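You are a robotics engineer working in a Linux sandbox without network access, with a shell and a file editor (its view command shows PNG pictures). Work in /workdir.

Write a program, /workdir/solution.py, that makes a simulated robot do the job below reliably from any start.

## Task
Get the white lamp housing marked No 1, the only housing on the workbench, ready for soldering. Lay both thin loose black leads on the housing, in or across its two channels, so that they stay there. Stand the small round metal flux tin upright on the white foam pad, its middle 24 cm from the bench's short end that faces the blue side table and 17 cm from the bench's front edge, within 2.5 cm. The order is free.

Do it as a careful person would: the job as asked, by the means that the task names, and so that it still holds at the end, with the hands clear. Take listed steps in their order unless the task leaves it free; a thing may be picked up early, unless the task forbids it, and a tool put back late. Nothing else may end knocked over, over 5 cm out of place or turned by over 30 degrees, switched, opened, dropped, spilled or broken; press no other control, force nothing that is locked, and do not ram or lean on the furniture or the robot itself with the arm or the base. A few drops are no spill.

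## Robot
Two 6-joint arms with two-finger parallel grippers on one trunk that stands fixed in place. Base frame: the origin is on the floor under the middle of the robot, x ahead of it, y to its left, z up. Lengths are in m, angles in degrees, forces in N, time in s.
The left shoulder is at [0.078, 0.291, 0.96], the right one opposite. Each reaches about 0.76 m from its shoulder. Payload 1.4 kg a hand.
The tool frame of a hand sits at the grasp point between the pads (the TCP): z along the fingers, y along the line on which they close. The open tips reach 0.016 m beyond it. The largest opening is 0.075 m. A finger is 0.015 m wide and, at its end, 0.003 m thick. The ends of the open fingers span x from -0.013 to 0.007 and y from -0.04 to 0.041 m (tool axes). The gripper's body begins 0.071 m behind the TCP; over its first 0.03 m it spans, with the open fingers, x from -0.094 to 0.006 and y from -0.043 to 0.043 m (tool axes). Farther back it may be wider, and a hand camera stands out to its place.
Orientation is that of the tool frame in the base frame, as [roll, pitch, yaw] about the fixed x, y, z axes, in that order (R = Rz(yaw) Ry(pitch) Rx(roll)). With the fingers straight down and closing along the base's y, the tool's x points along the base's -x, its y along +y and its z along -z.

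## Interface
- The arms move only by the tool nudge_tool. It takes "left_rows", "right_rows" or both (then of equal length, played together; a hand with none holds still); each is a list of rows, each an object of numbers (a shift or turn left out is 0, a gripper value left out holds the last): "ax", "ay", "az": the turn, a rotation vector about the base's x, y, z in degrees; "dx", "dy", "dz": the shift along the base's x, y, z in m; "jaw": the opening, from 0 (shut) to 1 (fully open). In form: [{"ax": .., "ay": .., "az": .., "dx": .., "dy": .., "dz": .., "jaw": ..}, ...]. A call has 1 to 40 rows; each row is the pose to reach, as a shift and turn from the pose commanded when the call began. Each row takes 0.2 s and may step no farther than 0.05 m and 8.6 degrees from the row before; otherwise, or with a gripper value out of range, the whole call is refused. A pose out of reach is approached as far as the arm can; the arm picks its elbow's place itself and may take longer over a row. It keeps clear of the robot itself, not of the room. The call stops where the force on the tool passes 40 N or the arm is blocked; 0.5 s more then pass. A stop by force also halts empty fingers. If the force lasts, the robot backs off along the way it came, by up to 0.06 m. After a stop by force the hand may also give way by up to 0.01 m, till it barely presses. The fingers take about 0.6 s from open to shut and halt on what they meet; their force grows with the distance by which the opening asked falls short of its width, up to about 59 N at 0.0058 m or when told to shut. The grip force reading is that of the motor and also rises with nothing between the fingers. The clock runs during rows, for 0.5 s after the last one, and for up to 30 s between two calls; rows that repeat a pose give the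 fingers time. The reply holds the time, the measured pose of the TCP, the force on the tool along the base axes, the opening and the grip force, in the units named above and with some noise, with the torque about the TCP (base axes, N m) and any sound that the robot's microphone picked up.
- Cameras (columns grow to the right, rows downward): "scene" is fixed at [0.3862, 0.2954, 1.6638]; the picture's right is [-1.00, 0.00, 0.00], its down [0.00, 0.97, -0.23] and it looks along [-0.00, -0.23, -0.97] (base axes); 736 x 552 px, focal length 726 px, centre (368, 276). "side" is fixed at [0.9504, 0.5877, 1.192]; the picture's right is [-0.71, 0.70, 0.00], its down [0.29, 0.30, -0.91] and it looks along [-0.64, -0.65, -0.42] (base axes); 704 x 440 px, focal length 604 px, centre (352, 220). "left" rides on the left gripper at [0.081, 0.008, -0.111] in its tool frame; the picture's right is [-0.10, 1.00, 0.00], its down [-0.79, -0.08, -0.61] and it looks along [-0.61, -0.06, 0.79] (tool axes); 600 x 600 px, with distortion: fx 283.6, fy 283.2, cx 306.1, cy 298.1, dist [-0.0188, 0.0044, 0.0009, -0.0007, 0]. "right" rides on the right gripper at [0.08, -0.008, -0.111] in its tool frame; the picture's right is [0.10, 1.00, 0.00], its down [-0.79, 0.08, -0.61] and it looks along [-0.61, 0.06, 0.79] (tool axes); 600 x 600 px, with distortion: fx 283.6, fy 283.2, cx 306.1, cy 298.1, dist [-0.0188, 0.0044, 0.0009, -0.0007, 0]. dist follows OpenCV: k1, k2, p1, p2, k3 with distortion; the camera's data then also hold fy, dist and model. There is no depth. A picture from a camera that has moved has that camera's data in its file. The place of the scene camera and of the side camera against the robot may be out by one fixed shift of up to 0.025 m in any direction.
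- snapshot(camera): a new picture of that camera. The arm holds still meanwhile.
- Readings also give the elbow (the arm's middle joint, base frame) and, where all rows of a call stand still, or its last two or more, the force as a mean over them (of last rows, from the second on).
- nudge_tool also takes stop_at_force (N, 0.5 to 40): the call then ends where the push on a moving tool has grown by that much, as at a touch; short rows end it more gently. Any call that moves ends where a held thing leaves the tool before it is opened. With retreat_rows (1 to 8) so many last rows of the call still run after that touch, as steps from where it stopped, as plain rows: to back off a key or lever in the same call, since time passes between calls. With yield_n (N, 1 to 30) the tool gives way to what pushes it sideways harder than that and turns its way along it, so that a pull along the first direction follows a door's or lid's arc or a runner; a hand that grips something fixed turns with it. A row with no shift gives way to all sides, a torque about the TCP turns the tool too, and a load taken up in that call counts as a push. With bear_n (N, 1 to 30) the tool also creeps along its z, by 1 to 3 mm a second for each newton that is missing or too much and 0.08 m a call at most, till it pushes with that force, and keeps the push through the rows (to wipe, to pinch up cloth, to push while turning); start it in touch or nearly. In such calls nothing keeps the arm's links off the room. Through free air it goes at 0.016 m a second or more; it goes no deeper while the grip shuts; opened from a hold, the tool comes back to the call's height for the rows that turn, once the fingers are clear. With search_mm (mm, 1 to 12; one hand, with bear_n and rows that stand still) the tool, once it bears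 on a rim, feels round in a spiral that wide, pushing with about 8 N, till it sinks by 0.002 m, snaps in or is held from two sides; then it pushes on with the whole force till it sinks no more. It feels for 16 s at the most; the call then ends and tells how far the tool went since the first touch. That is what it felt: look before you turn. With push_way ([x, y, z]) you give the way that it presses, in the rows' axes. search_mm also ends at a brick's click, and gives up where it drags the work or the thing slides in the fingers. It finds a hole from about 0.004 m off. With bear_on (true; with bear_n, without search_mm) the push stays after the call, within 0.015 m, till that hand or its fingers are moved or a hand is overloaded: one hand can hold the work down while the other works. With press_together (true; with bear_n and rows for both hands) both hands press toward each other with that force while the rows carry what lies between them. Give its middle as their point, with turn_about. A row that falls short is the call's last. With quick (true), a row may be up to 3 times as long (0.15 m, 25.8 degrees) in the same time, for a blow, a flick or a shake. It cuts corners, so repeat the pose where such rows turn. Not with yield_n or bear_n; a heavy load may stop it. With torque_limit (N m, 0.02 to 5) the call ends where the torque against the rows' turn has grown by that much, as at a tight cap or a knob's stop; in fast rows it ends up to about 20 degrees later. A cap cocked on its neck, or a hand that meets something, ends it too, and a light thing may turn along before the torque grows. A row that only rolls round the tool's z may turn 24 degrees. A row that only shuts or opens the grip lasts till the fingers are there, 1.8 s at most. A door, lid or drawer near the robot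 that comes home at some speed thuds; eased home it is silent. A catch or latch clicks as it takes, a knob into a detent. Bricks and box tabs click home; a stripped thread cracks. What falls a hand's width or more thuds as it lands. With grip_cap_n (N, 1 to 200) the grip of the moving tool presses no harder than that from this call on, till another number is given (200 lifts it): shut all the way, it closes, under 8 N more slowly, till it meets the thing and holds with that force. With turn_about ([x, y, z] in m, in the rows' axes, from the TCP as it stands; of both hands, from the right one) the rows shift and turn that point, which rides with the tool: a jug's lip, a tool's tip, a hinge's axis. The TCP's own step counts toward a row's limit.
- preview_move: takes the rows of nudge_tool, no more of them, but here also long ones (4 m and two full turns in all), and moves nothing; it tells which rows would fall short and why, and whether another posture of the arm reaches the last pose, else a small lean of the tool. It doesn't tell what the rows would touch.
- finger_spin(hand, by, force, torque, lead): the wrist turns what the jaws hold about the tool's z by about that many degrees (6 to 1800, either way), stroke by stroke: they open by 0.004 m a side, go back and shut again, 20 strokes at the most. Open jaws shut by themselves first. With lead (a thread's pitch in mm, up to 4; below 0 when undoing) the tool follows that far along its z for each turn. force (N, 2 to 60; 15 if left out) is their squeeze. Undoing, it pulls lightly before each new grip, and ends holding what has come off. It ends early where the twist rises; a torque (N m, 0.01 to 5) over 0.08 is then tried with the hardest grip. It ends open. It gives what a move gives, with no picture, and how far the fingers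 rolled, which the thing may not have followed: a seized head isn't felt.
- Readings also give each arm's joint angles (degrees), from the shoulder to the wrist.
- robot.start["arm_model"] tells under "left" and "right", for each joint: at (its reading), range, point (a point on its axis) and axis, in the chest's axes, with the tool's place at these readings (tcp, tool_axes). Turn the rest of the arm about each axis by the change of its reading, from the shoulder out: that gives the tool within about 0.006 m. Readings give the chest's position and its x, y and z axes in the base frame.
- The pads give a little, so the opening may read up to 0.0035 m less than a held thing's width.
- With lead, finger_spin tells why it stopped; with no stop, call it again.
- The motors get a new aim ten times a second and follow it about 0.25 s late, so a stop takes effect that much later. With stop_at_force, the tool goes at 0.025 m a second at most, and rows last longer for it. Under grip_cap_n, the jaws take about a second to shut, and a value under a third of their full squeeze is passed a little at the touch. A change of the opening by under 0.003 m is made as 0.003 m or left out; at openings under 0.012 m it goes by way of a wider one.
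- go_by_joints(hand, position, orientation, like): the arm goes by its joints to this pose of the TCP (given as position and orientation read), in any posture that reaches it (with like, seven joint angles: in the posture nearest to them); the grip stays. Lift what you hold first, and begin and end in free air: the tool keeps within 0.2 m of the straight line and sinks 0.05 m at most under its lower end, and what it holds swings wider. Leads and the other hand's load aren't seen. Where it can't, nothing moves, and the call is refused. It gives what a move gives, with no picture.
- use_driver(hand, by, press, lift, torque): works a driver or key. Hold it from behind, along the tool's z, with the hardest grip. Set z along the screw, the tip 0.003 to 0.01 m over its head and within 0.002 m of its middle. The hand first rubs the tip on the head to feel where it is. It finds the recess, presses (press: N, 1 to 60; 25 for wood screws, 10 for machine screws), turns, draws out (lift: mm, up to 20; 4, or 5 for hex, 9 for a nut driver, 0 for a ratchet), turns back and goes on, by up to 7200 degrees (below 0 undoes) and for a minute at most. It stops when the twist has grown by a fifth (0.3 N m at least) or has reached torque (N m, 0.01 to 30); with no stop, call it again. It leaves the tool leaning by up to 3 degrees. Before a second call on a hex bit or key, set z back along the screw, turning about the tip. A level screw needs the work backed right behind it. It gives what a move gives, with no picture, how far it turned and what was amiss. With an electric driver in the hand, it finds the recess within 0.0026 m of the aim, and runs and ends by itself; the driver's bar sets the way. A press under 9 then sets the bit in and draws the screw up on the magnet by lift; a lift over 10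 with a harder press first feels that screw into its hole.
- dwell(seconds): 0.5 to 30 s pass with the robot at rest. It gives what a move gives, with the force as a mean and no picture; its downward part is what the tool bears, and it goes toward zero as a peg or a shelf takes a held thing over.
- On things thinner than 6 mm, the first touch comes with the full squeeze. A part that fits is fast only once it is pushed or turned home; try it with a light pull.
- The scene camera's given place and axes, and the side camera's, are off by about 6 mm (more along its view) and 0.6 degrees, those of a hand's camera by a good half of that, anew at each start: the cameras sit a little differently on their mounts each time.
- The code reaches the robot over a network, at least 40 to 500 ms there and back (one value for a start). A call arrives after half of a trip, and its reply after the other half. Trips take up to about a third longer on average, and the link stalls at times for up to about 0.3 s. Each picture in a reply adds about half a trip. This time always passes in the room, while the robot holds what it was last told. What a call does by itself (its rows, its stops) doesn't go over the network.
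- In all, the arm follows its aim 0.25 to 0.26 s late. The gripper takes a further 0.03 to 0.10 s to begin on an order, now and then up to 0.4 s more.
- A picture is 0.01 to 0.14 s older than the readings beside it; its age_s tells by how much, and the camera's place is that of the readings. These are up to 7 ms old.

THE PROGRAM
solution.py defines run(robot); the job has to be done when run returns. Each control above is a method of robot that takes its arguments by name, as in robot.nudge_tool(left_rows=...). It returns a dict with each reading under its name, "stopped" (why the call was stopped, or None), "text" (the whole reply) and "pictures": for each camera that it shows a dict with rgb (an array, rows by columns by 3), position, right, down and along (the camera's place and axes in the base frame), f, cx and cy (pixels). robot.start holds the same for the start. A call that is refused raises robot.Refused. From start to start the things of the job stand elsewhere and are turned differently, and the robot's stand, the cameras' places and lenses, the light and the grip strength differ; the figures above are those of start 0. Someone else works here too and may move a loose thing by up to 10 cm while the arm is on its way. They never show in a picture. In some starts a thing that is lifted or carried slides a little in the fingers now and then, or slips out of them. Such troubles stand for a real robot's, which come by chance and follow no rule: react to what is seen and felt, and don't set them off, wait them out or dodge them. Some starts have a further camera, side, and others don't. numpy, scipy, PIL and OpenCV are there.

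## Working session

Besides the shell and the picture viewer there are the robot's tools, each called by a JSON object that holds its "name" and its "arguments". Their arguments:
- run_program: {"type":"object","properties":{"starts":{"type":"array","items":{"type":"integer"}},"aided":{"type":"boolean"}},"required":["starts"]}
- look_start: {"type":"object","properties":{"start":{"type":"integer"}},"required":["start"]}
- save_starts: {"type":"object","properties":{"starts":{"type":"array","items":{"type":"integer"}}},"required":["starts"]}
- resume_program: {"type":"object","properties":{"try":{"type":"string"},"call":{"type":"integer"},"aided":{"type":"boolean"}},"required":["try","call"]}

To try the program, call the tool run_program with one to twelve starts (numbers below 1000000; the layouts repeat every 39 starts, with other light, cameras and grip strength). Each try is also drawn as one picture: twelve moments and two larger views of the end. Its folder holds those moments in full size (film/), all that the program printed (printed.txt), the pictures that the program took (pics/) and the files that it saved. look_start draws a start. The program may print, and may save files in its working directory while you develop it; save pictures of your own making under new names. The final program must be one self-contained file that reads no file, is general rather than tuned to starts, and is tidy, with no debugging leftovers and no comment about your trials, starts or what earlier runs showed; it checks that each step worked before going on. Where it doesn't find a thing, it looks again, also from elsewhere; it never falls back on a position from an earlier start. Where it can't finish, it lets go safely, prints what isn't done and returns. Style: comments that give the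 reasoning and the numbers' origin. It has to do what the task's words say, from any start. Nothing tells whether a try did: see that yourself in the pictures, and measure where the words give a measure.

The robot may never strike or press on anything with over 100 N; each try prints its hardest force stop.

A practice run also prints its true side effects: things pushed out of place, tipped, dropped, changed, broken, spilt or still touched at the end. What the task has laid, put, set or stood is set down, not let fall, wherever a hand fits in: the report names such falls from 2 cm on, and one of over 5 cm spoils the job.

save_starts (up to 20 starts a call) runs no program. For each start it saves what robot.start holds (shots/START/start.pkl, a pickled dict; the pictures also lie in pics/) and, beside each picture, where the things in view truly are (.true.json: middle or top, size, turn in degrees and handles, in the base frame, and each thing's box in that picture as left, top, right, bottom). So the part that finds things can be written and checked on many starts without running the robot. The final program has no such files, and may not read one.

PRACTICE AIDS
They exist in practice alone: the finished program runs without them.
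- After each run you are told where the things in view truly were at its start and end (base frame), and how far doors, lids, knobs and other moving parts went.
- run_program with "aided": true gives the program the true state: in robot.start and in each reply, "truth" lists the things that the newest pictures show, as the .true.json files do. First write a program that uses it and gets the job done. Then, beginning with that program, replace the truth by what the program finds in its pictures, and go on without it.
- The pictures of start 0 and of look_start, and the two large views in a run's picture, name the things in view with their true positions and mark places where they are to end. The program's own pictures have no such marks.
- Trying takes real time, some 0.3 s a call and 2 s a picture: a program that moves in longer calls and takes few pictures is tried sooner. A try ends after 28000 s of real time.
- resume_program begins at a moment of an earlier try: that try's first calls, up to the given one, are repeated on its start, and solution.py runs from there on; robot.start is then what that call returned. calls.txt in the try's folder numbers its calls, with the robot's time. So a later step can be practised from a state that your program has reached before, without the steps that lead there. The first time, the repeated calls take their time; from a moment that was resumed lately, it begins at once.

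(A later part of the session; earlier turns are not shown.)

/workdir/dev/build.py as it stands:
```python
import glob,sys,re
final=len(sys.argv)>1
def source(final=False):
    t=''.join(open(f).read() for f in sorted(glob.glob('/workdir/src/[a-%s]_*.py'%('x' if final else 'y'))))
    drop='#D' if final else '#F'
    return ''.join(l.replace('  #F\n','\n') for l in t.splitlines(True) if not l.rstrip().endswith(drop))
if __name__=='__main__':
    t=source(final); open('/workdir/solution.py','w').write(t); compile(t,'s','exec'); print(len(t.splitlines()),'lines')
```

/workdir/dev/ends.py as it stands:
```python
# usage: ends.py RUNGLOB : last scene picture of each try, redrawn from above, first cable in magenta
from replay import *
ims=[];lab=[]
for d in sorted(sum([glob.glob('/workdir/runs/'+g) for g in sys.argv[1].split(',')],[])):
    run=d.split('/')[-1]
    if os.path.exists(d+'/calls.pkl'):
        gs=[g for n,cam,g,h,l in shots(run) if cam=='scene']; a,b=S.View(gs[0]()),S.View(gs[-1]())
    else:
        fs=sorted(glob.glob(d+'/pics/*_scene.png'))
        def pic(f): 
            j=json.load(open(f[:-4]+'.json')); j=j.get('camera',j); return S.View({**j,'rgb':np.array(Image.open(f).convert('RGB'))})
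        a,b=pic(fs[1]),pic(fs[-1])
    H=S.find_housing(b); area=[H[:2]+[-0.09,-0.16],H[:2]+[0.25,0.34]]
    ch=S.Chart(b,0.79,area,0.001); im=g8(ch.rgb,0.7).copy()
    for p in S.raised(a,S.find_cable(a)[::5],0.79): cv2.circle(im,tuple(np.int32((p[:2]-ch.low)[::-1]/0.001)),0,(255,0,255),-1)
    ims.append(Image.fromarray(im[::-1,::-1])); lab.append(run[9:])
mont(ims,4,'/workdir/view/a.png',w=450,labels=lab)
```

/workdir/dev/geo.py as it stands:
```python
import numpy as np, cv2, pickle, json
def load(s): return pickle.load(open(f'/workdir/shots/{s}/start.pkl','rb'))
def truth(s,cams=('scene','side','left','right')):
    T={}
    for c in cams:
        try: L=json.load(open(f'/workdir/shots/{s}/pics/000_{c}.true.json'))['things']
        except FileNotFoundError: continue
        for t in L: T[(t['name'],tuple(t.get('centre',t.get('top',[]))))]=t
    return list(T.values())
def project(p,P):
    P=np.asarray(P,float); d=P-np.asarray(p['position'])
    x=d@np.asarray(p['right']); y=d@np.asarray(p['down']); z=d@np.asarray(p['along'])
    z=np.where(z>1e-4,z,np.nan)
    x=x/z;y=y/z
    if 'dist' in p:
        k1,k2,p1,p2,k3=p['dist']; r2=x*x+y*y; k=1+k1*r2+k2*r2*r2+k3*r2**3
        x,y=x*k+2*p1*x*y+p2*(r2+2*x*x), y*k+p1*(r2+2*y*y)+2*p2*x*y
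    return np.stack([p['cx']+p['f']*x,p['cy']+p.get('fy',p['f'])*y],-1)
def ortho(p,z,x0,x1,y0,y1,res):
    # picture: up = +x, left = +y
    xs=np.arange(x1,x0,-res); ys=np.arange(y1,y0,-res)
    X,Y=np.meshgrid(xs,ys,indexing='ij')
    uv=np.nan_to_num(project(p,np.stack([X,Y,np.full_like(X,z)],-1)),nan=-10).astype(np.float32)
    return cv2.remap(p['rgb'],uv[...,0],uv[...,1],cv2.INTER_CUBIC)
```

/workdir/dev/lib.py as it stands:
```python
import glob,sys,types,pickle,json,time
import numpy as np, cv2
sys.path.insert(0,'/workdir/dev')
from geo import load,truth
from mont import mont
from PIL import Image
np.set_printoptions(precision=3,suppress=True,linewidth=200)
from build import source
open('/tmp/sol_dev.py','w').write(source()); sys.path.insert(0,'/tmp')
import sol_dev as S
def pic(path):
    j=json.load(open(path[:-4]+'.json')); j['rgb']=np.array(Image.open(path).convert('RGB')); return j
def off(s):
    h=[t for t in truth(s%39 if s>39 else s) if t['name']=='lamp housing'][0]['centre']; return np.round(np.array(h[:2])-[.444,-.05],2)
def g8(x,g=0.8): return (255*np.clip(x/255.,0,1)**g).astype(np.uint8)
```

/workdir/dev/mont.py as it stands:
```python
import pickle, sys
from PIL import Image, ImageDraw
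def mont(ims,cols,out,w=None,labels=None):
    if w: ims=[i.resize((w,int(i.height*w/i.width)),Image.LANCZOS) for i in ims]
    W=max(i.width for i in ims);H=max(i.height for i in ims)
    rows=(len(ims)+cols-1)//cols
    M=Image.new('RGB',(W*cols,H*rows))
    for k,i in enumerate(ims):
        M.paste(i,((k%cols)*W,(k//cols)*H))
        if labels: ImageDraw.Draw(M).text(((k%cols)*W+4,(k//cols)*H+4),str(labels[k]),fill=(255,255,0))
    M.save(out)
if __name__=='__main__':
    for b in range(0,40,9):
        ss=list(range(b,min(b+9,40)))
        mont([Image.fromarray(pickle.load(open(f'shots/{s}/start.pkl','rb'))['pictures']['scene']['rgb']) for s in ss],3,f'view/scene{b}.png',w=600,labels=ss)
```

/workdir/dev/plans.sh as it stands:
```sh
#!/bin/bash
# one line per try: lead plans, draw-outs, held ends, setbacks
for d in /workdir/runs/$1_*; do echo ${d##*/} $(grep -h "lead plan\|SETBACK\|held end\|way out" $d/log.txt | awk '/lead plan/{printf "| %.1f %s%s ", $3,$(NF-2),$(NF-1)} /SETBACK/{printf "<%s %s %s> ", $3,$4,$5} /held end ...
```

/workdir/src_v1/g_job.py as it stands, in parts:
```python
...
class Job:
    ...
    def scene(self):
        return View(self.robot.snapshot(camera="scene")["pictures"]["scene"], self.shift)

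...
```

{"name": "run_program", "arguments": {"starts": [312,313,314,315,316,317,318,319,320,321,322,323]}}

```text
start 312: the program ran to its end; ended at 145 s after 81 calls; force stops 0; side effects: none; picture: runs/027_start312/film.png
truly, at the start (base frame, m): connector lead middle [0.565, 0.125, 0.767], turned 47.0 degrees; lamp housing middle [0.444, -0.05, 0.786], turned -88.0 degrees; connector lead middle [0.558, 0.222, 0.764], turned -4.0 degrees; flux tin middle [0.582, -0.109, 0.783], turned -70.0 degrees; white foam pad top [0.56, 0.21, 0.762], turned -90.0 degrees; led strip middle [0.443, -0.23, 0.761], turned -90.0 degrees; led strip middle [0.492, -0.196, 0.761], turned 87.0 degrees; led strip middle [0.478, -0.222, 0.762], turned -91.0 degrees; led strip middle [0.487, -0.217, 0.766], turned -90.0 degrees; led strip middle [0.452, -0.26, 0.763], turned 94.0 degrees; led strip middle [0.478, -0.248, 0.766], turned -90.0 degrees; led strip middle [0.503, -0.222, 0.763], turned 89.0 degrees; led strip middle [0.461, -0.261, 0.764], turned -88.0 degrees; led strip middle [0.516, -0.219, 0.761], turned -90.0 degrees; led strip middle [0.526, -0.216, 0.763], turned -92.0 degrees; soldering iron plug middle [0.459, 0.2, 0.665], turned -90.0 degrees
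truly, at the end (base frame, m): connector lead middle [0.438, -0.029, 0.81], turned 31.0 degrees; lamp housing middle [0.444, -0.05, 0.786], turned -88.0 degrees; connector lead middle [0.453, -0.08, 0.811], turned -2.0 degrees; flux tin middle [0.563, 0.17, 0.773], turned -59.0 degrees; white foam pad top [0.56, 0.21, 0.762], turned -90.0 degrees; board offcut middle [0.449, -0.451, 0.761], turned 173.0 degrees; board offcut middle [0.472, -0.469, 0.761], turned -96.0 degrees; board offcut middle [0.481, -0.487, 0.761], turned -124.0 degrees; board offcut middle [0.473, -0.373, 0.761], turned -176.0 degrees; wire stripper handle middle [0.497, -0.389, 0.765], turned to -0.0 degrees (shut 38.0, open 0.0); insulation scrap middle [0.459, -0.338, 0.761], turned -107.0 degrees; led strip panel middle [0.536, -0.586, 0.761], turned -95.0 degrees; insulation scrap middle [0.478, -0.346, 0.761], turned -70.0 degrees; tip thermometer middle [0.505, -0.745, 0.775], turned -90.0 degrees; insulation scrap middle [0.508, -0.354, 0.761], turned -39.0 degrees; led strip middle [0.452, -0.26, 0.763], turned 94.0 degrees
truly, parts that move: wire stripper handle turns from 38 (shut) to 0 (open) degrees: -0 at the start, -0 to -0 on the way, -0 at the end; housing carton front flap turns from 0 (shut) to 130 (open) degrees: -0 at the start, -0 to -0 on the way, -0 at the end
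Done: both leads lie on the housing and the tin stands at its place.

start 313: the program ran to its end; ended at 136 s after 82 calls; force stops 0; side effects: none; picture: runs/027_start313/film.png
truly, at the start (base frame, m): connector lead middle [0.538, 0.108, 0.767], turned 42.0 degrees; lamp housing middle [0.444, -0.05, 0.786], turned -88.0 degrees; connector lead middle [0.64, 0.186, 0.764], turned -179.0 degrees; flux tin middle [0.582, -0.109, 0.783], turned -70.0 degrees; white foam pad top [0.56, 0.21, 0.762], turned -90.0 degrees; led strip middle [0.443, -0.23, 0.761], turned -90.0 degrees; led strip middle [0.478, -0.222, 0.762], turned -91.0 degrees; led strip middle [0.492, -0.196, 0.761], turned 87.0 degrees; led strip middle [0.487, -0.217, 0.766], turned -90.0 degrees; led strip middle [0.452, -0.26, 0.763], turned 94.0 degrees; led strip middle [0.461, -0.261, 0.764], turned -88.0 degrees; led strip middle [0.478, -0.248, 0.766], turned -90.0 degrees; led strip middle [0.503, -0.221, 0.763], turned 89.0 degrees; led strip middle [0.516, -0.219, 0.761], turned -90.0 degrees; led strip middle [0.518, -0.231, 0.765], turned 106.0 degrees; led strip middle [0.526, -0.216, 0.763], turned -92.0 degrees
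truly, at the end (base frame, m): connector lead middle [0.436, -0.026, 0.809], turned 30.0 degrees; lamp housing middle [0.444, -0.05, 0.786], turned -88.0 degrees; connector lead middle [0.439, -0.054, 0.81], turned -167.0 degrees; flux tin middle [0.559, 0.158, 0.773], turned -85.0 degrees; white foam pad top [0.56, 0.21, 0.762], turned -90.0 degrees; board offcut middle [0.449, -0.451, 0.761], turned 173.0 degrees; board offcut middle [0.472, -0.469, 0.761], turned -96.0 degrees; board offcut middle [0.481, -0.487, 0.761], turned -124.0 degrees; board offcut middle [0.473, -0.373, 0.761], turned -176.0 degrees; wire stripper handle middle [0.497, -0.389, 0.765], turned to -0.0 degrees (shut 38.0, open 0.0); insulation scrap middle [0.459, -0.338, 0.761], turned -107.0 degrees; led strip panel middle [0.536, -0.586, 0.761], turned -95.0 degrees; insulation scrap middle [0.478, -0.346, 0.761], turned -70.0 degrees; tip thermometer middle [0.505, -0.745, 0.775], turned -90.0 degrees; led strip middle [0.452, -0.26, 0.763], turned 94.0 degrees; led strip middle [0.461, -0.261, 0.764], turned -88.0 degrees
truly, parts that move: wire stripper handle turns from 38 (shut) to 0 (open) degrees: -0 at the start, -0 to -0 on the way, -0 at the end; housing carton front flap turns from 0 (shut) to 130 (open) degrees: -0 at the start, -0 to -0 on the way, -0 at the end
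Done: both leads lie on the housing and the tin stands at its place.

start 314: the program ran to its end; ended at 191 s after 108 calls; force stops 0; side effects: none; picture: runs/027_start314/film.png
truly, at the start (base frame, m): connector lead middle [0.613, 0.072, 0.767], turned 66.0 degrees; lamp housing middle [0.494, -0.1, 0.786], turned -88.0 degrees; connector lead middle [0.542, 0.163, 0.764], turned -173.0 degrees; flux tin middle [0.632, -0.159, 0.783], turned -70.0 degrees; white foam pad top [0.61, 0.16, 0.762], turned -90.0 degrees; led strip middle [0.493, -0.28, 0.761], turned -90.0 degrees; led strip middle [0.542, -0.246, 0.761], turned 87.0 degrees; led strip middle [0.528, -0.272, 0.762], turned -91.0 degrees; led strip middle [0.537, -0.267, 0.766], turned -90.0 degrees; led strip middle [0.502, -0.31, 0.763], turned 94.0 degrees; led strip middle [0.511, -0.311, 0.764], turned -88.0 degrees; led strip middle [0.528, -0.298, 0.766], turned -90.0 degrees; led strip middle [0.552, -0.272, 0.763], turned 89.0 degrees; soldering iron plug middle [0.509, 0.15, 0.665], turned -90.0 degrees; led strip middle [0.566, -0.269, 0.761], turned -90.0 degrees; led strip middle [0.568, -0.281, 0.765], turned 106.0 degrees
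truly, at the end (base frame, m): connector lead middle [0.487, -0.125, 0.809], turned 25.0 degrees; lamp housing middle [0.494, -0.1, 0.786], turned -88.0 degrees; connector lead middle [0.489, -0.069, 0.81], turned -178.0 degrees; flux tin middle [0.613, 0.113, 0.773], turned -87.0 degrees; white foam pad top [0.61, 0.16, 0.762], turned -90.0 degrees; board offcut middle [0.499, -0.501, 0.761], turned 173.0 degrees; board offcut middle [0.522, -0.519, 0.761], turned -96.0 degrees; board offcut middle [0.531, -0.537, 0.761], turned -124.0 degrees; board offcut middle [0.523, -0.423, 0.761], turned -176.0 degrees; wire stripper handle middle [0.547, -0.439, 0.765], turned to -0.0 degrees (shut 38.0, open 0.0); insulation scrap middle [0.528, -0.396, 0.761], turned -70.0 degrees; led strip middle [0.502, -0.31, 0.763], turned 94.0 degrees
truly, parts that move: wire stripper handle turns from 38 (shut) to 0 (open) degrees: -0 at the start, -0 to -0 on the way, -0 at the end; housing carton front flap turns from 0 (shut) to 130 (open) degrees: -0 at the start, -0 to -0 on the way, -0 at the end
Done: both leads lie on the housing and the tin stands at its place.

start 315: the program ran to its end; ended at 132 s after 82 calls; force stops 0; side effects: none; picture: runs/027_start315/film.png
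truly, at the start (base frame, m): connector lead middle [0.515, 0.073, 0.767], turned 11.0 degrees; lamp housing middle [0.444, -0.05, 0.786], turned -88.0 degrees; connector lead middle [0.497, 0.178, 0.764], turned 150.0 degrees; flux tin middle [0.582, -0.109, 0.783], turned -70.0 degrees; white foam pad top [0.56, 0.21, 0.762], turned -90.0 degrees; led strip middle [0.443, -0.23, 0.761], turned -90.0 degrees; led strip middle [0.452, -0.26, 0.763], turned 94.0 degrees; led strip middle [0.478, -0.222, 0.762], turned -91.0 degrees; led strip middle [0.487, -0.217, 0.766], turned -90.0 degrees; led strip middle [0.492, -0.196, 0.761], turned 87.0 degrees; led strip middle [0.461, -0.261, 0.764], turned -88.0 degrees; led strip middle [0.478, -0.248, 0.766], turned -90.0 degrees; led strip middle [0.503, -0.222, 0.763], turned 89.0 degrees; led strip middle [0.516, -0.219, 0.761], turned -90.0 degrees; led strip middle [0.518, -0.231, 0.765], turned 106.0 degrees; led strip middle [0.526, -0.216, 0.763], turned -92.0 degrees
truly, at the end (base frame, m): connector lead middle [0.437, -0.03, 0.81], turned 30.0 degrees; lamp housing middle [0.444, -0.05, 0.786], turned -88.0 degrees; connector lead middle [0.445, -0.065, 0.811], turned -177.0 degrees; flux tin middle [0.558, 0.163, 0.773], turned -86.0 degrees; white foam pad top [0.56, 0.21, 0.762], turned -90.0 degrees; board offcut middle [0.449, -0.451, 0.761], turned 173.0 degrees; board offcut middle [0.472, -0.469, 0.761], turned -96.0 degrees; board offcut middle [0.481, -0.487, 0.761], turned -124.0 degrees; insulation scrap middle [0.466, -0.367, 0.761], turned -170.0 degrees; board offcut middle [0.473, -0.373, 0.761], turned -176.0 degrees; wire stripper handle middle [0.497, -0.389, 0.765], turned to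 -0.0 degrees (shut 38.0, open 0.0); led strip panel middle [0.536, -0.586, 0.761], turned -95.0 degrees; insulation scrap middle [0.459, -0.338, 0.761], turned -107.0 degrees; insulation scrap middle [0.474, -0.353, 0.761], turned -92.0 degrees; insulation scrap middle [0.478, -0.346, 0.761], turned -70.0 degrees; tip thermometer middle [0.505, -0.745, 0.775], turned -90.0 degrees
truly, parts that move: wire stripper handle turns from 38 (shut) to 0 (open) degrees: -0 at the start, -0 to -0 on the way, -0 at the end; housing carton front flap turns from 0 (shut) to 130 (open) degrees: -0 at the start, -0 to -0 on the way, -0 at the end
Done: both leads lie on the housing and the tin stands at its place.

start 316: the program ran to its end; ended at 152 s after 89 calls; force stops 0; side effects: none; picture: runs/027_start316/film.png
truly, at the start (base frame, m): connector lead middle [0.549, 0.075, 0.767], turned -142.0 degrees; lamp housing middle [0.444, -0.05, 0.786], turned -88.0 degrees; connector lead middle [0.489, 0.204, 0.764], turned -92.0 degrees; flux tin middle [0.582, -0.109, 0.783], turned -70.0 degrees; white foam pad top [0.56, 0.21, 0.762], turned -90.0 degrees; led strip middle [0.443, -0.23, 0.761], turned -90.0 degrees; led strip middle [0.452, -0.26, 0.763], turned 94.0 degrees; led strip middle [0.478, -0.222, 0.762], turned -91.0 degrees; led strip middle [0.487, -0.217, 0.766], turned -90.0 degrees; led strip middle [0.492, -0.196, 0.761], turned 87.0 degrees; led strip middle [0.461, -0.261, 0.764], turned -88.0 degrees; led strip middle [0.478, -0.248, 0.766], turned -90.0 degrees; led strip middle [0.503, -0.222, 0.763], turned 89.0 degrees; led strip middle [0.516, -0.219, 0.761], turned -90.0 degrees; led strip middle [0.518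, -0.231, 0.765], turned 106.0 degrees; led strip middle [0.526, -0.216, 0.763], turned -92.0 degrees
truly, at the end (base frame, m): connector lead middle [0.432, -0.031, 0.814], turned -156.0 degrees; lamp housing middle [0.444, -0.05, 0.786], turned -88.0 degrees; connector lead middle [0.444, -0.074, 0.809], turned 1.0 degrees; flux tin middle [0.563, 0.162, 0.773], turned -79.0 degrees; white foam pad top [0.56, 0.21, 0.762], turned -90.0 degrees; board offcut middle [0.449, -0.451, 0.761], turned 173.0 degrees; board offcut middle [0.472, -0.469, 0.761], turned -96.0 degrees; board offcut middle [0.481, -0.487, 0.761], turned -124.0 degrees; board offcut middle [0.473, -0.373, 0.761], turned -176.0 degrees; wire stripper handle middle [0.497, -0.389, 0.765], turned to -0.0 degrees (shut 38.0, open 0.0); insulation scrap middle [0.459, -0.338, 0.761], turned -107.0 degrees; insulation scrap middle [0.474, -0.353, 0.761], turned -92.0 degrees; led strip panel middle [0.536, -0.586, 0.761], turned -95.0 degrees; insulation scrap middle [0.478, -0.346, 0.761], turned -70.0 degrees; tip thermometer middle [0.505, -0.745, 0.775], turned -90.0 degrees; led strip middle [0.452, -0.26, 0.763], turned 94.0 degrees
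truly, parts that move: wire stripper handle turns from 38 (shut) to 0 (open) degrees: -0 at the start, -0 to -0 on the way, -0 at the end
Done: both leads lie on the housing and the tin stands at its place.

start 317: the program ran to its end; ended at 132 s after 83 calls; force stops 0; side effects: none; picture: runs/027_start317/film.png
truly, at the start (base frame, m): connector lead middle [0.468, 0.135, 0.767], turned -153.0 degrees; lamp housing middle [0.394, 0.0, 0.786], turned -88.0 degrees; connector lead middle [0.443, 0.336, 0.764], turned -173.0 degrees; flux tin middle [0.532, -0.059, 0.783], turned -70.0 degrees; white foam pad top [0.51, 0.26, 0.762], turned -90.0 degrees; led strip middle [0.393, -0.18, 0.761], turned -90.0 degrees; led strip middle [0.442, -0.146, 0.761], turned 87.0 degrees; led strip middle [0.437, -0.167, 0.766], turned -90.0 degrees; led strip middle [0.428, -0.172, 0.762], turned -91.0 degrees; led strip middle [0.402, -0.21, 0.763], turned 94.0 degrees; led strip middle [0.428, -0.198, 0.766], turned -90.0 degrees; led strip middle [0.411, -0.211, 0.764], turned -88.0 degrees; led strip middle [0.453, -0.172, 0.763], turned 89.0 degrees; led strip middle [0.466, -0.169, 0.761], turned -90.0 degrees; soldering iron middle [0.576, -0.1, 0.861], turned 52.0 degrees; led strip middle [0.468, -0.181, 0.765], turned 106.0 degrees
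truly, at the end (base frame, m): connector lead middle [0.382, -0.02, 0.811], turned -152.0 degrees; lamp housing middle [0.394, 0.0, 0.786], turned -88.0 degrees; connector lead middle [0.391, 0.03, 0.81], turned -169.0 degrees; flux tin middle [0.514, 0.211, 0.773], turned -72.0 degrees; white foam pad top [0.51, 0.26, 0.762], turned -90.0 degrees; board offcut middle [0.399, -0.401, 0.761], turned 173.0 degrees; board offcut middle [0.431, -0.437, 0.761], turned -124.0 degrees; board offcut middle [0.422, -0.419, 0.761], turned -96.0 degrees; insulation scrap middle [0.401, -0.373, 0.761], turned -144.0 degrees; tip thermometer middle [0.455, -0.695, 0.775], turned -90.0 degrees; led strip panel middle [0.486, -0.536, 0.761], turned -95.0 degrees; insulation scrap middle [0.442, -0.388, 0.761], turned -122.0 degrees; insulation scrap middle [0.395, -0.33, 0.761], turned -178.0 degrees; insulation scrap middle [0.416, -0.317, 0.761], turned -170.0 degrees; board offcut middle [0.423, -0.323, 0.761], turned -176.0 degrees; wire stripper handle middle [0.447, -0.339, 0.765], turned to -0.0 degrees (shut 38.0, open 0.0)
truly, parts that move: wire stripper handle turns from 38 (shut) to 0 (open) degrees: -0 at the start, -0 to -0 on the way, -0 at the end; housing carton front flap turns from 0 (shut) to 130 (open) degrees: -0 at the start, -0 to -0 on the way, -0 at the end
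Done: both leads lie on the housing and the tin stands at its place.

start 318: the program ran to its end; ended at 142 s after 84 calls; force stops 0; side effects: none; picture: runs/027_start318/film.png
truly, at the start (base frame, m): connector lead middle [0.541, 0.093, 0.767], turned 36.0 degrees; lamp housing middle [0.444, -0.05, 0.786], turned -88.0 degrees; connector lead middle [0.498, 0.266, 0.764], turned 80.0 degrees; flux tin middle [0.582, -0.109, 0.783], turned -70.0 degrees; white foam pad top [0.56, 0.21, 0.762], turned -90.0 degrees; led strip middle [0.443, -0.23, 0.761], turned -90.0 degrees; led strip middle [0.478, -0.222, 0.762], turned -91.0 degrees; led strip middle [0.487, -0.217, 0.766], turned -90.0 degrees; led strip middle [0.492, -0.196, 0.761], turned 87.0 degrees; led strip middle [0.452, -0.26, 0.763], turned 94.0 degrees; led strip middle [0.461, -0.261, 0.764], turned -88.0 degrees; led strip middle [0.478, -0.248, 0.766], turned -90.0 degrees; led strip middle [0.503, -0.222, 0.763], turned 89.0 degrees; led strip middle [0.516, -0.219, 0.761], turned -90.0 degrees; led strip middle [0.518, -0.231, 0.765], turned 106.0 degrees; led strip middle [0.526, -0.216, 0.763], turned -92.0 degrees
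truly, at the end (base frame, m): connector lead middle [0.441, -0.03, 0.81], turned 27.0 degrees; lamp housing middle [0.444, -0.05, 0.786], turned -88.0 degrees; connector lead middle [0.444, -0.081, 0.809], turned -7.0 degrees; flux tin middle [0.569, 0.162, 0.773], turned -74.0 degrees; white foam pad top [0.56, 0.21, 0.762], turned -90.0 degrees; board offcut middle [0.449, -0.451, 0.761], turned 173.0 degrees; board offcut middle [0.472, -0.469, 0.761], turned -96.0 degrees; board offcut middle [0.481, -0.487, 0.761], turned -124.0 degrees; board offcut middle [0.473, -0.373, 0.761], turned -176.0 degrees; wire stripper handle middle [0.497, -0.389, 0.765], turned to -0.0 degrees (shut 38.0, open 0.0); led strip panel middle [0.536, -0.586, 0.761], turned -95.0 degrees; insulation scrap middle [0.508, -0.354, 0.761], turned -39.0 degrees; tip thermometer middle [0.505, -0.745, 0.775], turned -90.0 degrees; led strip middle [0.452, -0.26, 0.763], turned 94.0 degrees; led strip middle [0.461, -0.261, 0.764], turned -88.0 degrees; wire stripper middle [0.562, -0.388, 0.764], turned -88.0 degrees
truly, parts that move: wire stripper handle turns from 38 (shut) to 0 (open) degrees: -0 at the start, -0 to -0 on the way, -0 at the end; housing carton front flap turns from 0 (shut) to 130 (open) degrees: -0 at the start, -0 to -0 on the way, -0 at the end
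Done: both leads lie on the housing and the tin stands at its place.

start 319: the program ran to its end; ended at 139 s after 83 calls; force stops 0; side effects: none; picture: runs/027_start319/film.png
truly, at the start (base frame, m): connector lead middle [0.512, 0.132, 0.767], turned 40.0 degrees; lamp housing middle [0.394, 0.0, 0.786], turned -88.0 degrees; connector lead middle [0.581, 0.244, 0.766], turned -155.0 degrees; flux tin middle [0.532, -0.059, 0.783], turned -70.0 degrees; white foam pad top [0.51, 0.26, 0.762], turned -90.0 degrees; led strip middle [0.393, -0.18, 0.761], turned -90.0 degrees; led strip middle [0.402, -0.21, 0.763], turned 94.0 degrees; led strip middle [0.428, -0.172, 0.762], turned -91.0 degrees; led strip middle [0.437, -0.167, 0.766], turned -90.0 degrees; led strip middle [0.442, -0.146, 0.761], turned 87.0 degrees; led strip middle [0.411, -0.211, 0.764], turned -88.0 degrees; led strip middle [0.428, -0.198, 0.766], turned -90.0 degrees; led strip middle [0.453, -0.172, 0.763], turned 89.0 degrees; led strip middle [0.466, -0.169, 0.761], turned -90.0 degrees; led strip middle [0.468, -0.181, 0.765], turned 106.0 degrees; led strip middle [0.476, -0.166, 0.763], turned -92.0 degrees
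truly, at the end (base frame, m): connector lead middle [0.385, -0.017, 0.808], turned 34.0 degrees; lamp housing middle [0.394, -0.002, 0.786], turned -88.0 degrees; connector lead middle [0.392, 0.03, 0.811], turned -167.0 degrees; flux tin middle [0.519, 0.217, 0.773], turned -73.0 degrees; white foam pad top [0.51, 0.26, 0.762], turned -90.0 degrees; board offcut middle [0.399, -0.401, 0.761], turned 173.0 degrees; board offcut middle [0.431, -0.437, 0.761], turned -124.0 degrees; board offcut middle [0.422, -0.419, 0.761], turned -96.0 degrees; led strip panel middle [0.486, -0.536, 0.761], turned -95.0 degrees; tip thermometer middle [0.455, -0.695, 0.775], turned -90.0 degrees; insulation scrap middle [0.442, -0.388, 0.761], turned -122.0 degrees; insulation scrap middle [0.395, -0.33, 0.761], turned -178.0 degrees; board offcut middle [0.423, -0.323, 0.761], turned -176.0 degrees; insulation scrap middle [0.416, -0.317, 0.761], turned -170.0 degrees; wire stripper handle middle [0.447, -0.339, 0.765], turned to -0.0 degrees (shut 38.0, open 0.0); insulation scrap middle [0.432, -0.312, 0.761], turned -83.0 degrees
truly, parts that move: wire stripper handle turns from 38 (shut) to 0 (open) degrees: -0 at the start, -0 to -0 on the way, -0 at the end; housing carton front flap turns from 0 (shut) to 130 (open) degrees: -0 at the start, -0 to -0 on the way, -0 at the end
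Done: both leads lie on the housing and the tin stands at its place.

start 320: the program ran to its end; ended at 168 s after 104 calls; force stops 0; side effects: none; picture: runs/027_start320/film.png
truly, at the start (base frame, m): connector lead middle [0.557, 0.066, 0.767], turned 16.0 degrees; lamp housing middle [0.494, -0.05, 0.786], turned -88.0 degrees; connector lead middle [0.549, 0.152, 0.764], turned -173.0 degrees; flux tin middle [0.632, -0.109, 0.783], turned -70.0 degrees; white foam pad top [0.61, 0.21, 0.762], turned -90.0 degrees; led strip middle [0.493, -0.23, 0.761], turned -90.0 degrees; led strip middle [0.502, -0.26, 0.763], turned 94.0 degrees; led strip middle [0.528, -0.222, 0.762], turned -91.0 degrees; led strip middle [0.511, -0.261, 0.764], turned -88.0 degrees; led strip middle [0.537, -0.217, 0.766], turned -90.0 degrees; led strip middle [0.542, -0.196, 0.761], turned 87.0 degrees; led strip middle [0.528, -0.248, 0.766], turned -90.0 degrees; led strip middle [0.553, -0.222, 0.763], turned 89.0 degrees; led strip middle [0.566, -0.219, 0.761], turned -90.0 degrees; led strip middle [0.568, -0.231, 0.765], turned 106.0 degrees; led strip middle [0.576, -0.216, 0.763], turned -92.0 degrees
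truly, at the end (base frame, m): connector lead middle [0.488, -0.038, 0.809], turned 25.0 degrees; lamp housing middle [0.494, -0.05, 0.786], turned -88.0 degrees; connector lead middle [0.497, -0.066, 0.811], turned -176.0 degrees; flux tin middle [0.612, 0.16, 0.773], turned -78.0 degrees; white foam pad top [0.61, 0.21, 0.762], turned -90.0 degrees; board offcut middle [0.499, -0.451, 0.761], turned 173.0 degrees; board offcut middle [0.522, -0.469, 0.761], turned -96.0 degrees; board offcut middle [0.531, -0.487, 0.761], turned -124.0 degrees; board offcut middle [0.523, -0.373, 0.761], turned -176.0 degrees; insulation scrap middle [0.509, -0.338, 0.761], turned -107.0 degrees; wire stripper handle middle [0.547, -0.389, 0.765], turned to -0.0 degrees (shut 38.0, open 0.0); insulation scrap middle [0.528, -0.346, 0.761], turned -70.0 degrees; led strip panel middle [0.586, -0.586, 0.761], turned -95.0 degrees
truly, parts that move: wire stripper handle turns from 38 (shut) to 0 (open) degrees: -0 at the start, -0 to -0 on the way, -0 at the end
Done: both leads lie on the housing and the tin stands at its place.

start 321: the program ran to its end; ended at 191 s after 105 calls; force stops 0; side effects: none; picture: runs/027_start321/film.png
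truly, at the start (base frame, m): connector lead middle [0.596, 0.143, 0.766], turned -146.0 degrees; lamp housing middle [0.494, 0.0, 0.786], turned -88.0 degrees; connector lead middle [0.585, 0.189, 0.764], turned 9.0 degrees; flux tin middle [0.632, -0.059, 0.783], turned -70.0 degrees; white foam pad top [0.61, 0.26, 0.762], turned -90.0 degrees; led strip middle [0.493, -0.18, 0.761], turned -90.0 degrees; led strip middle [0.502, -0.21, 0.763], turned 94.0 degrees; led strip middle [0.511, -0.211, 0.764], turned -88.0 degrees; led strip middle [0.528, -0.172, 0.762], turned -91.0 degrees; led strip middle [0.537, -0.167, 0.766], turned -90.0 degrees; led strip middle [0.528, -0.198, 0.766], turned -90.0 degrees; led strip middle [0.542, -0.146, 0.761], turned 87.0 degrees; led strip middle [0.553, -0.172, 0.763], turned 89.0 degrees; soldering iron plug middle [0.509, 0.25, 0.665], turned -90.0 degrees; led strip middle [0.566, -0.169, 0.761], turned -90.0 degrees; led strip middle [0.568, -0.181, 0.765], turned 106.0 degrees
truly, at the end (base frame, m): connector lead middle [0.483, -0.026, 0.814], turned -161.0 degrees; lamp housing middle [0.494, 0.0, 0.786], turned -88.0 degrees; connector lead middle [0.495, 0.013, 0.809], turned 1.0 degrees; flux tin middle [0.618, 0.216, 0.773], turned -67.0 degrees; white foam pad top [0.61, 0.26, 0.762], turned -90.0 degrees; board offcut middle [0.499, -0.401, 0.761], turned 173.0 degrees; board offcut middle [0.522, -0.419, 0.761], turned -96.0 degrees; board offcut middle [0.531, -0.437, 0.761], turned -124.0 degrees; tip thermometer middle [0.555, -0.695, 0.775], turned -90.0 degrees; led strip panel middle [0.586, -0.536, 0.761], turned -95.0 degrees; board offcut middle [0.523, -0.323, 0.761], turned -176.0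 degrees; wire stripper handle middle [0.547, -0.339, 0.765], turned to -0.0 degrees (shut 38.0, open 0.0)
truly, parts that move: wire stripper handle turns from 38 (shut) to 0 (open) degrees: -0 at the start, -0 to -0 on the way, -0 at the end
Done: both leads lie on the housing and the tin stands at its place.

start 322: the program ran to its end; ended at 147 s after 83 calls; force stops 0; side effects: none; picture: runs/027_start322/film.png
truly, at the start (base frame, m): connector lead middle [0.525, 0.118, 0.767], turned 91.0 degrees; lamp housing middle [0.494, -0.1, 0.786], turned -88.0 degrees; connector lead middle [0.604, 0.199, 0.764], turned -80.0 degrees; flux tin middle [0.632, -0.159, 0.783], turned -70.0 degrees; white foam pad top [0.61, 0.16, 0.762], turned -90.0 degrees; soldering iron plug middle [0.509, 0.15, 0.665], turned -90.0 degrees; led strip middle [0.493, -0.28, 0.761], turned -90.0 degrees; led strip middle [0.542, -0.246, 0.761], turned 87.0 degrees; led strip middle [0.528, -0.272, 0.762], turned -91.0 degrees; led strip middle [0.537, -0.267, 0.766], turned -90.0 degrees; led strip middle [0.502, -0.31, 0.763], turned 94.0 degrees; soldering iron cord middle [0.653, 0.122, 0.652]; led strip middle [0.511, -0.311, 0.764], turned -88.0 degrees; led strip middle [0.528, -0.298, 0.766], turned -90.0 degrees; led strip middle [0.552, -0.272, 0.763], turned 89.0 degrees; led strip middle [0.566, -0.269, 0.761], turned -90.0 degrees
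truly, at the end (base frame, m): connector lead middle [0.491, -0.085, 0.812], turned -165.0 degrees; lamp housing middle [0.494, -0.1, 0.786], turned -88.0 degrees; connector lead middle [0.502, -0.138, 0.811], turned -18.0 degrees; flux tin middle [0.612, 0.118, 0.773], turned -65.0 degrees; white foam pad top [0.61, 0.16, 0.762], turned -90.0 degrees; board offcut middle [0.499, -0.501, 0.761], turned 173.0 degrees; board offcut middle [0.522, -0.519, 0.761], turned -96.0 degrees; board offcut middle [0.531, -0.537, 0.761], turned -124.0 degrees; insulation scrap middle [0.516, -0.417, 0.761], turned -170.0 degrees; insulation scrap middle [0.542, -0.488, 0.761], turned -122.0 degrees; board offcut middle [0.523, -0.423, 0.761], turned -176.0 degrees; insulation scrap middle [0.509, -0.388, 0.761], turned -107.0 degrees; insulation scrap middle [0.524, -0.403, 0.761], turned -92.0 degrees; wire stripper handle middle [0.547, -0.439, 0.765], turned to -0.0 degrees (shut 38.0, open 0.0); led strip middle [0.502, -0.31, 0.763], turned 94.0 degrees
truly, parts that move: wire stripper handle turns from 38 (shut) to 0 (open) degrees: -0 at the start, -0 to -0 on the way, -0 at the end; housing carton front flap turns from 0 (shut) to 130 (open) degrees: -0 at the start, -0 to -0 on the way, -0 at the end
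Done: both leads lie on the housing and the tin stands at its place.

start 323: the program ran to its end; ended at 140 s after 81 calls; force stops 0; side effects: none; picture: runs/027_start323/film.png
truly, at the start (base frame, m): connector lead middle [0.524, 0.074, 0.767], turned -150.0 degrees; lamp housing middle [0.444, -0.05, 0.786], turned -88.0 degrees; connector lead middle [0.505, 0.226, 0.764], turned 74.0 degrees; flux tin middle [0.582, -0.109, 0.783], turned -70.0 degrees; white foam pad top [0.56, 0.21, 0.762], turned -90.0 degrees; led strip middle [0.443, -0.23, 0.761], turned -90.0 degrees; led strip middle [0.492, -0.196, 0.761], turned 87.0 degrees; led strip middle [0.478, -0.222, 0.762], turned -91.0 degrees; led strip middle [0.487, -0.217, 0.766], turned -90.0 degrees; led strip middle [0.452, -0.26, 0.763], turned 94.0 degrees; led strip middle [0.461, -0.261, 0.764], turned -88.0 degrees; led strip middle [0.478, -0.248, 0.766], turned -90.0 degrees; led strip middle [0.503, -0.221, 0.763], turned 89.0 degrees; led strip middle [0.516, -0.219, 0.761], turned -90.0 degrees; led strip middle [0.526, -0.216, 0.763], turned -92.0 degrees; led strip middle [0.518, -0.231, 0.765], turned 106.0 degrees
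truly, at the end (base frame, m): connector lead middle [0.436, -0.024, 0.815], turned -137.0 degrees; lamp housing middle [0.444, -0.05, 0.786], turned -88.0 degrees; connector lead middle [0.444, -0.082, 0.809], turned -6.0 degrees; flux tin middle [0.562, 0.167, 0.773], turned -64.0 degrees; white foam pad top [0.56, 0.21, 0.762], turned -90.0 degrees; board offcut middle [0.449, -0.451, 0.761], turned 173.0 degrees; board offcut middle [0.472, -0.469, 0.761], turned -96.0 degrees; board offcut middle [0.481, -0.487, 0.761], turned -124.0 degrees; board offcut middle [0.473, -0.373, 0.761], turned -176.0 degrees; wire stripper handle middle [0.497, -0.389, 0.765], turned to -0.0 degrees (shut 38.0, open 0.0); insulation scrap middle [0.459, -0.338, 0.761], turned -107.0 degrees; led strip panel middle [0.536, -0.586, 0.761], turned -95.0 degrees; insulation scrap middle [0.474, -0.353, 0.761], turned -92.0 degrees; insulation scrap middle [0.482, -0.362, 0.761], turned -83.0 degrees; insulation scrap middle [0.478, -0.346, 0.761], turned -70.0 degrees; tip thermometer middle [0.505, -0.745, 0.775], turned -90.0 degrees
truly, parts that move: wire stripper handle turns from 38 (shut) to 0 (open) degrees: -0 at the start, -0 to -0 on the way, -0 at the end; housing carton front flap turns from 0 (shut) to 130 (open) degrees: -0 at the start, -0 to -0 on the way, -0 at the end
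Done: both leads lie on the housing and the tin stands at its place.
```

```bash
cd /workdir/dev; python3 ends.py '027_*'; bash plans.sh 027; cat brief.py | head -30
```

```text
027_start312 | 0.6 (21,17) e54/58 | 0.5 (-5,24) e68/70
027_start313 | 0.3 (13,17) e62/70 | 1.5 (-8,31) W e40/46
027_start314 | 1.2 (7,31) e78/70 | 3.2 (9,38) e44/70
027_start315 | 0.3 (-16,17) e66/70 | 0.2 (-31,24) e74/70
027_start316 | 0.8 (12,24) W e0/70 | 0.4 (-94,24) e66/70
027_start317 | 0.0 (-1,17) e61/70 | 0.0 (7,17) e68/70
027_start318 | 0.4 (8,24) e64/70 | 0.5 (78,31) e58/70
027_start319 | 0.0 (10,17) W e58/70 | 0.9 (6,24) W e60/58
027_start320 | 0.8 (-11,24) e44/58 | 1.0 (7,31) e70/70
027_start321 | 0.4 (17,24) e56/58 | 0.1 (7,17) e72/70
027_start322 | 1.7 (-101,31) e0/58 | 2.1 (-63,38) e64/58
027_start323 | 0.3 (-1,17) e66/70 | 0.3 (71,24) e68/70
import sys,glob,re,os
import numpy as np
for d in sorted(glob.glob(f'/workdir/runs/{sys.argv[1]}_*')):
    L=open(d+'/log.txt').read().splitlines()
    miss=np.array([[float(x) for x in re.findall(r'-?\d+',l.replace('.',' '))] for l in L if l.startswith('       miss')])
    out=[os.path.basename(d)[4:],f'miss rms {np.sqrt((miss[:,:3]**2).mean(0)).round(1)} max {np.abs(miss[:,:3]).max():.0f} elbow {miss[:,3].min():.0f}']
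    out+=['T'+' '.join(l.split()[3:7]) for l in L if l.startswith('tin plan')]
    out+=['\n    trk',' '.join('%.0f/%.0f(%.2f)'%(1000*float(l.split()[1]),1000*float(l.split()[2]),float(l.split()[-1])) for l in L if l.startswith('  track'))]
    out+=['tin',' '.join(l.split()[-1][1:4] for l in L if l.startswith('  tin fit')),'grip',' '.join('%.1f'%(1000*float(l.split()[-1])) for l in L if l.startswith('  gripped'))]
    out+=['end',' '.join('%.0f%s/%.0f'%(1000*float(l.split()[2]),'' if 'True' in l else '?',1000*float(l.split()[-1])) for l in L if l.startswith('  held end'))]
    out+=['\n    '+l[:110] for l in L if l.startswith(('SETBACK','survey missing'))]
    print(*out)
```

View /workdir/view/a.png

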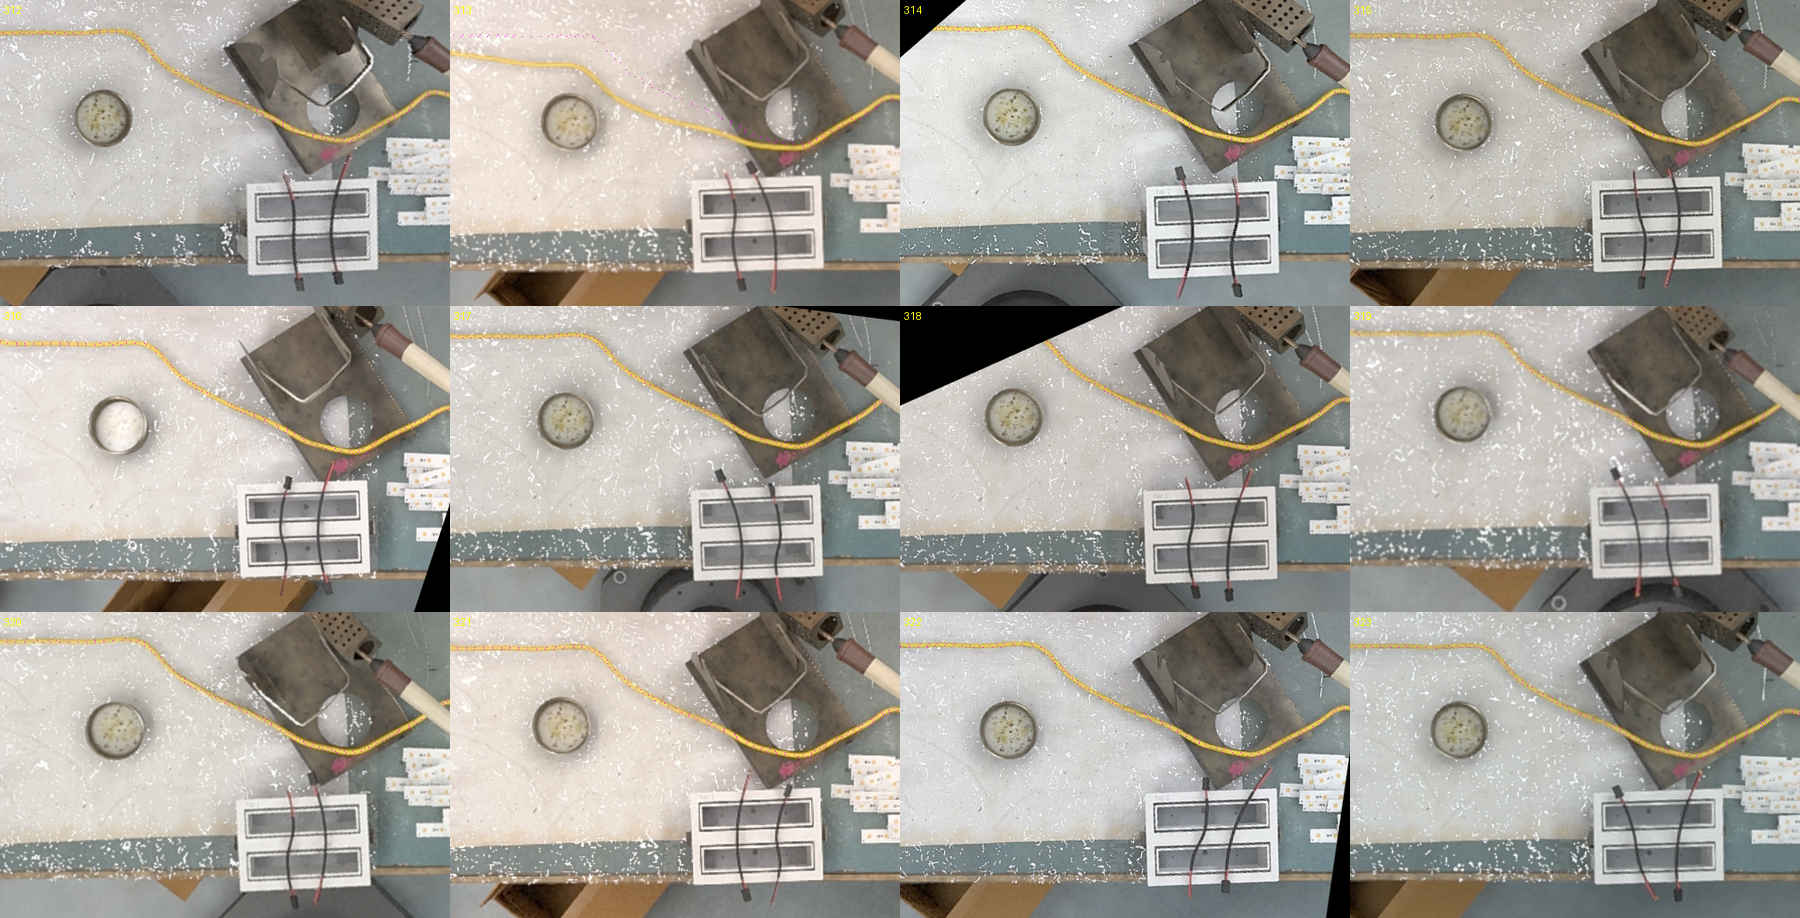

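```bash
cd /workdir/dev; grep -n -E "way out|lead plan|gripped|held end" ../runs/027_start313/log.txt ../runs/023_start235/log.txt; awk '/way out/{f=1} f{print; n++} n>14{exit}' ../runs/027_start313/log.txt; python3 replan.py 027_start313:1 023_start235:1; cp ../view/a.png /tmp/a1.png; python3 - <<'E'
from lib import *
d='/workdir/runs/027_start313/'
fs=sorted(glob.glob(d+'o_*.jpg'))[3:]
sc=sorted(glob.glob(d+'pics/*scene.png'))
print(fs,sc)
a=Image.open('/tmp/a1.png')
mont([a.crop((0,0,400,400))]+[Image.open(f) for f in fs]+[Image.open(f).crop((100,150,450,500)).resize((600,600)) for f in sc[-3:-1]],3,'/workdir/view/a.png',w=560)
E
```

```text
../runs/027_start313/log.txt:37:lead plan 0.3119 left [0.5316 0.1035 0.762] (13, 17) 0.026
../runs/027_start313/log.txt:54:  gripped 0.0029
../runs/027_start313/log.txt:60:  held end 0.062 True planned 0.07
../runs/027_start313/log.txt:97:lead plan 1.49 left [0.6137 0.1762 0.762] (-8, 31) 0.026
../runs/027_start313/log.txt:114:  gripped 0.0024
../runs/027_start313/log.txt:115:  way out [-0.0792 0.0116 0.] 0 1.778
../runs/027_start313/log.txt:123:  held end 0.04 True planned 0.046
../runs/027_start313/log.txt:184:  gripped 0.0029
../runs/023_start235/log.txt:36:lead plan 0.3125 left [0.5296 0.1033 0.762] (14, 17) 0.026
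../runs/023_start235/log.txt:54:  gripped 0.0028
../runs/023_start235/log.txt:60:  held end 0.062 True planned 0.07
../runs/023_start235/log.txt:96:lead plan 1.205 left [0.624 0.1758 0.762] (-5, 31) 0.026
../runs/023_start235/log.txt:113:  gripped 0.0024
../runs/023_start235/log.txt:114:  way out [-0.0802 -0.0005 -0.] [3.7128 1. 0.25 0. 0.25 1.68 3.5779]
../runs/023_start235/log.txt:122:  held end 0.05401 True planned 0.058
../runs/023_start235/log.txt:182:  gripped 0.0024
  way out [-0.0792 0.0116 0.] 0 1.778
      #46 t73 l [0.6091 0.1824 0.7692] aim [0.007 0. 0.016] F [1. -1. -2.] op 0.0024 
       miss [-2. 2. -5.] elbow 68 25
      #47 t76 l [0.5317 0.1925 0.7717] aim [-0.001 0. 0.002] F [5. -0. -2.] op 0.0024 
       miss [2. -1. 2.] elbow 99 10
      #48 t77 l [0.5342 0.1928 0.8529] aim [0. -0.001 0.007] F [-1. 0. -3.] op 0.0024 
       miss [3. 0. 2.] elbow 92 25
    pic #49 left
  held end 0.04 True planned 0.046
place plan 5.35e-32 [0.4094 -0.0747 0.811] (3, 31)
 travel left to [0.4094 -0.0747 0.851] heights [0.85 0.85 0.85 0.85 0.85 0.85]
      #50 t82 l [0.409 -0.0755 0.8517] aim [-0.001 0. -0.005] F [-4. 6. -1.] op 0.0024 
       miss [-0. -1. 1.] elbow 68 47
    pic #51 left
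  housing [0.4417 -0.0535 0.8105 92.8072 -2.1702 -2.9724] 0.1818 0.562
027_start313 1 1+1 [0] left cost 1.5 (-8, 31) end 46 op 26 way [(80, 0, 1.8)] 1s
023_start235 1 1+1 [0] left cost 1.2 (-5, 31) end 58 op 26 way [(80, 0, 1.8)] 1s
['/workdir/runs/027_start313/o_037_trk.jpg', '/workdir/runs/027_start313/o_039_trk.jpg', '/workdir/runs/027_start313/o_049_end.jpg'] ['/workdir/runs/027_start313/pics/000_scene.png', '/workdir/runs/027_start313/pics/006_scene.png', '/workdir/runs/027_start313/pics/012_scene.png', '/workdir/runs/027_start313/pics/013_scene.png', '/workdir/runs/027_start313/pics/043_scene.png', '/workdir/runs/027_start313/pics/075_scene.png', '/workdir/runs/027_start313/pics/100_scene.png']
```

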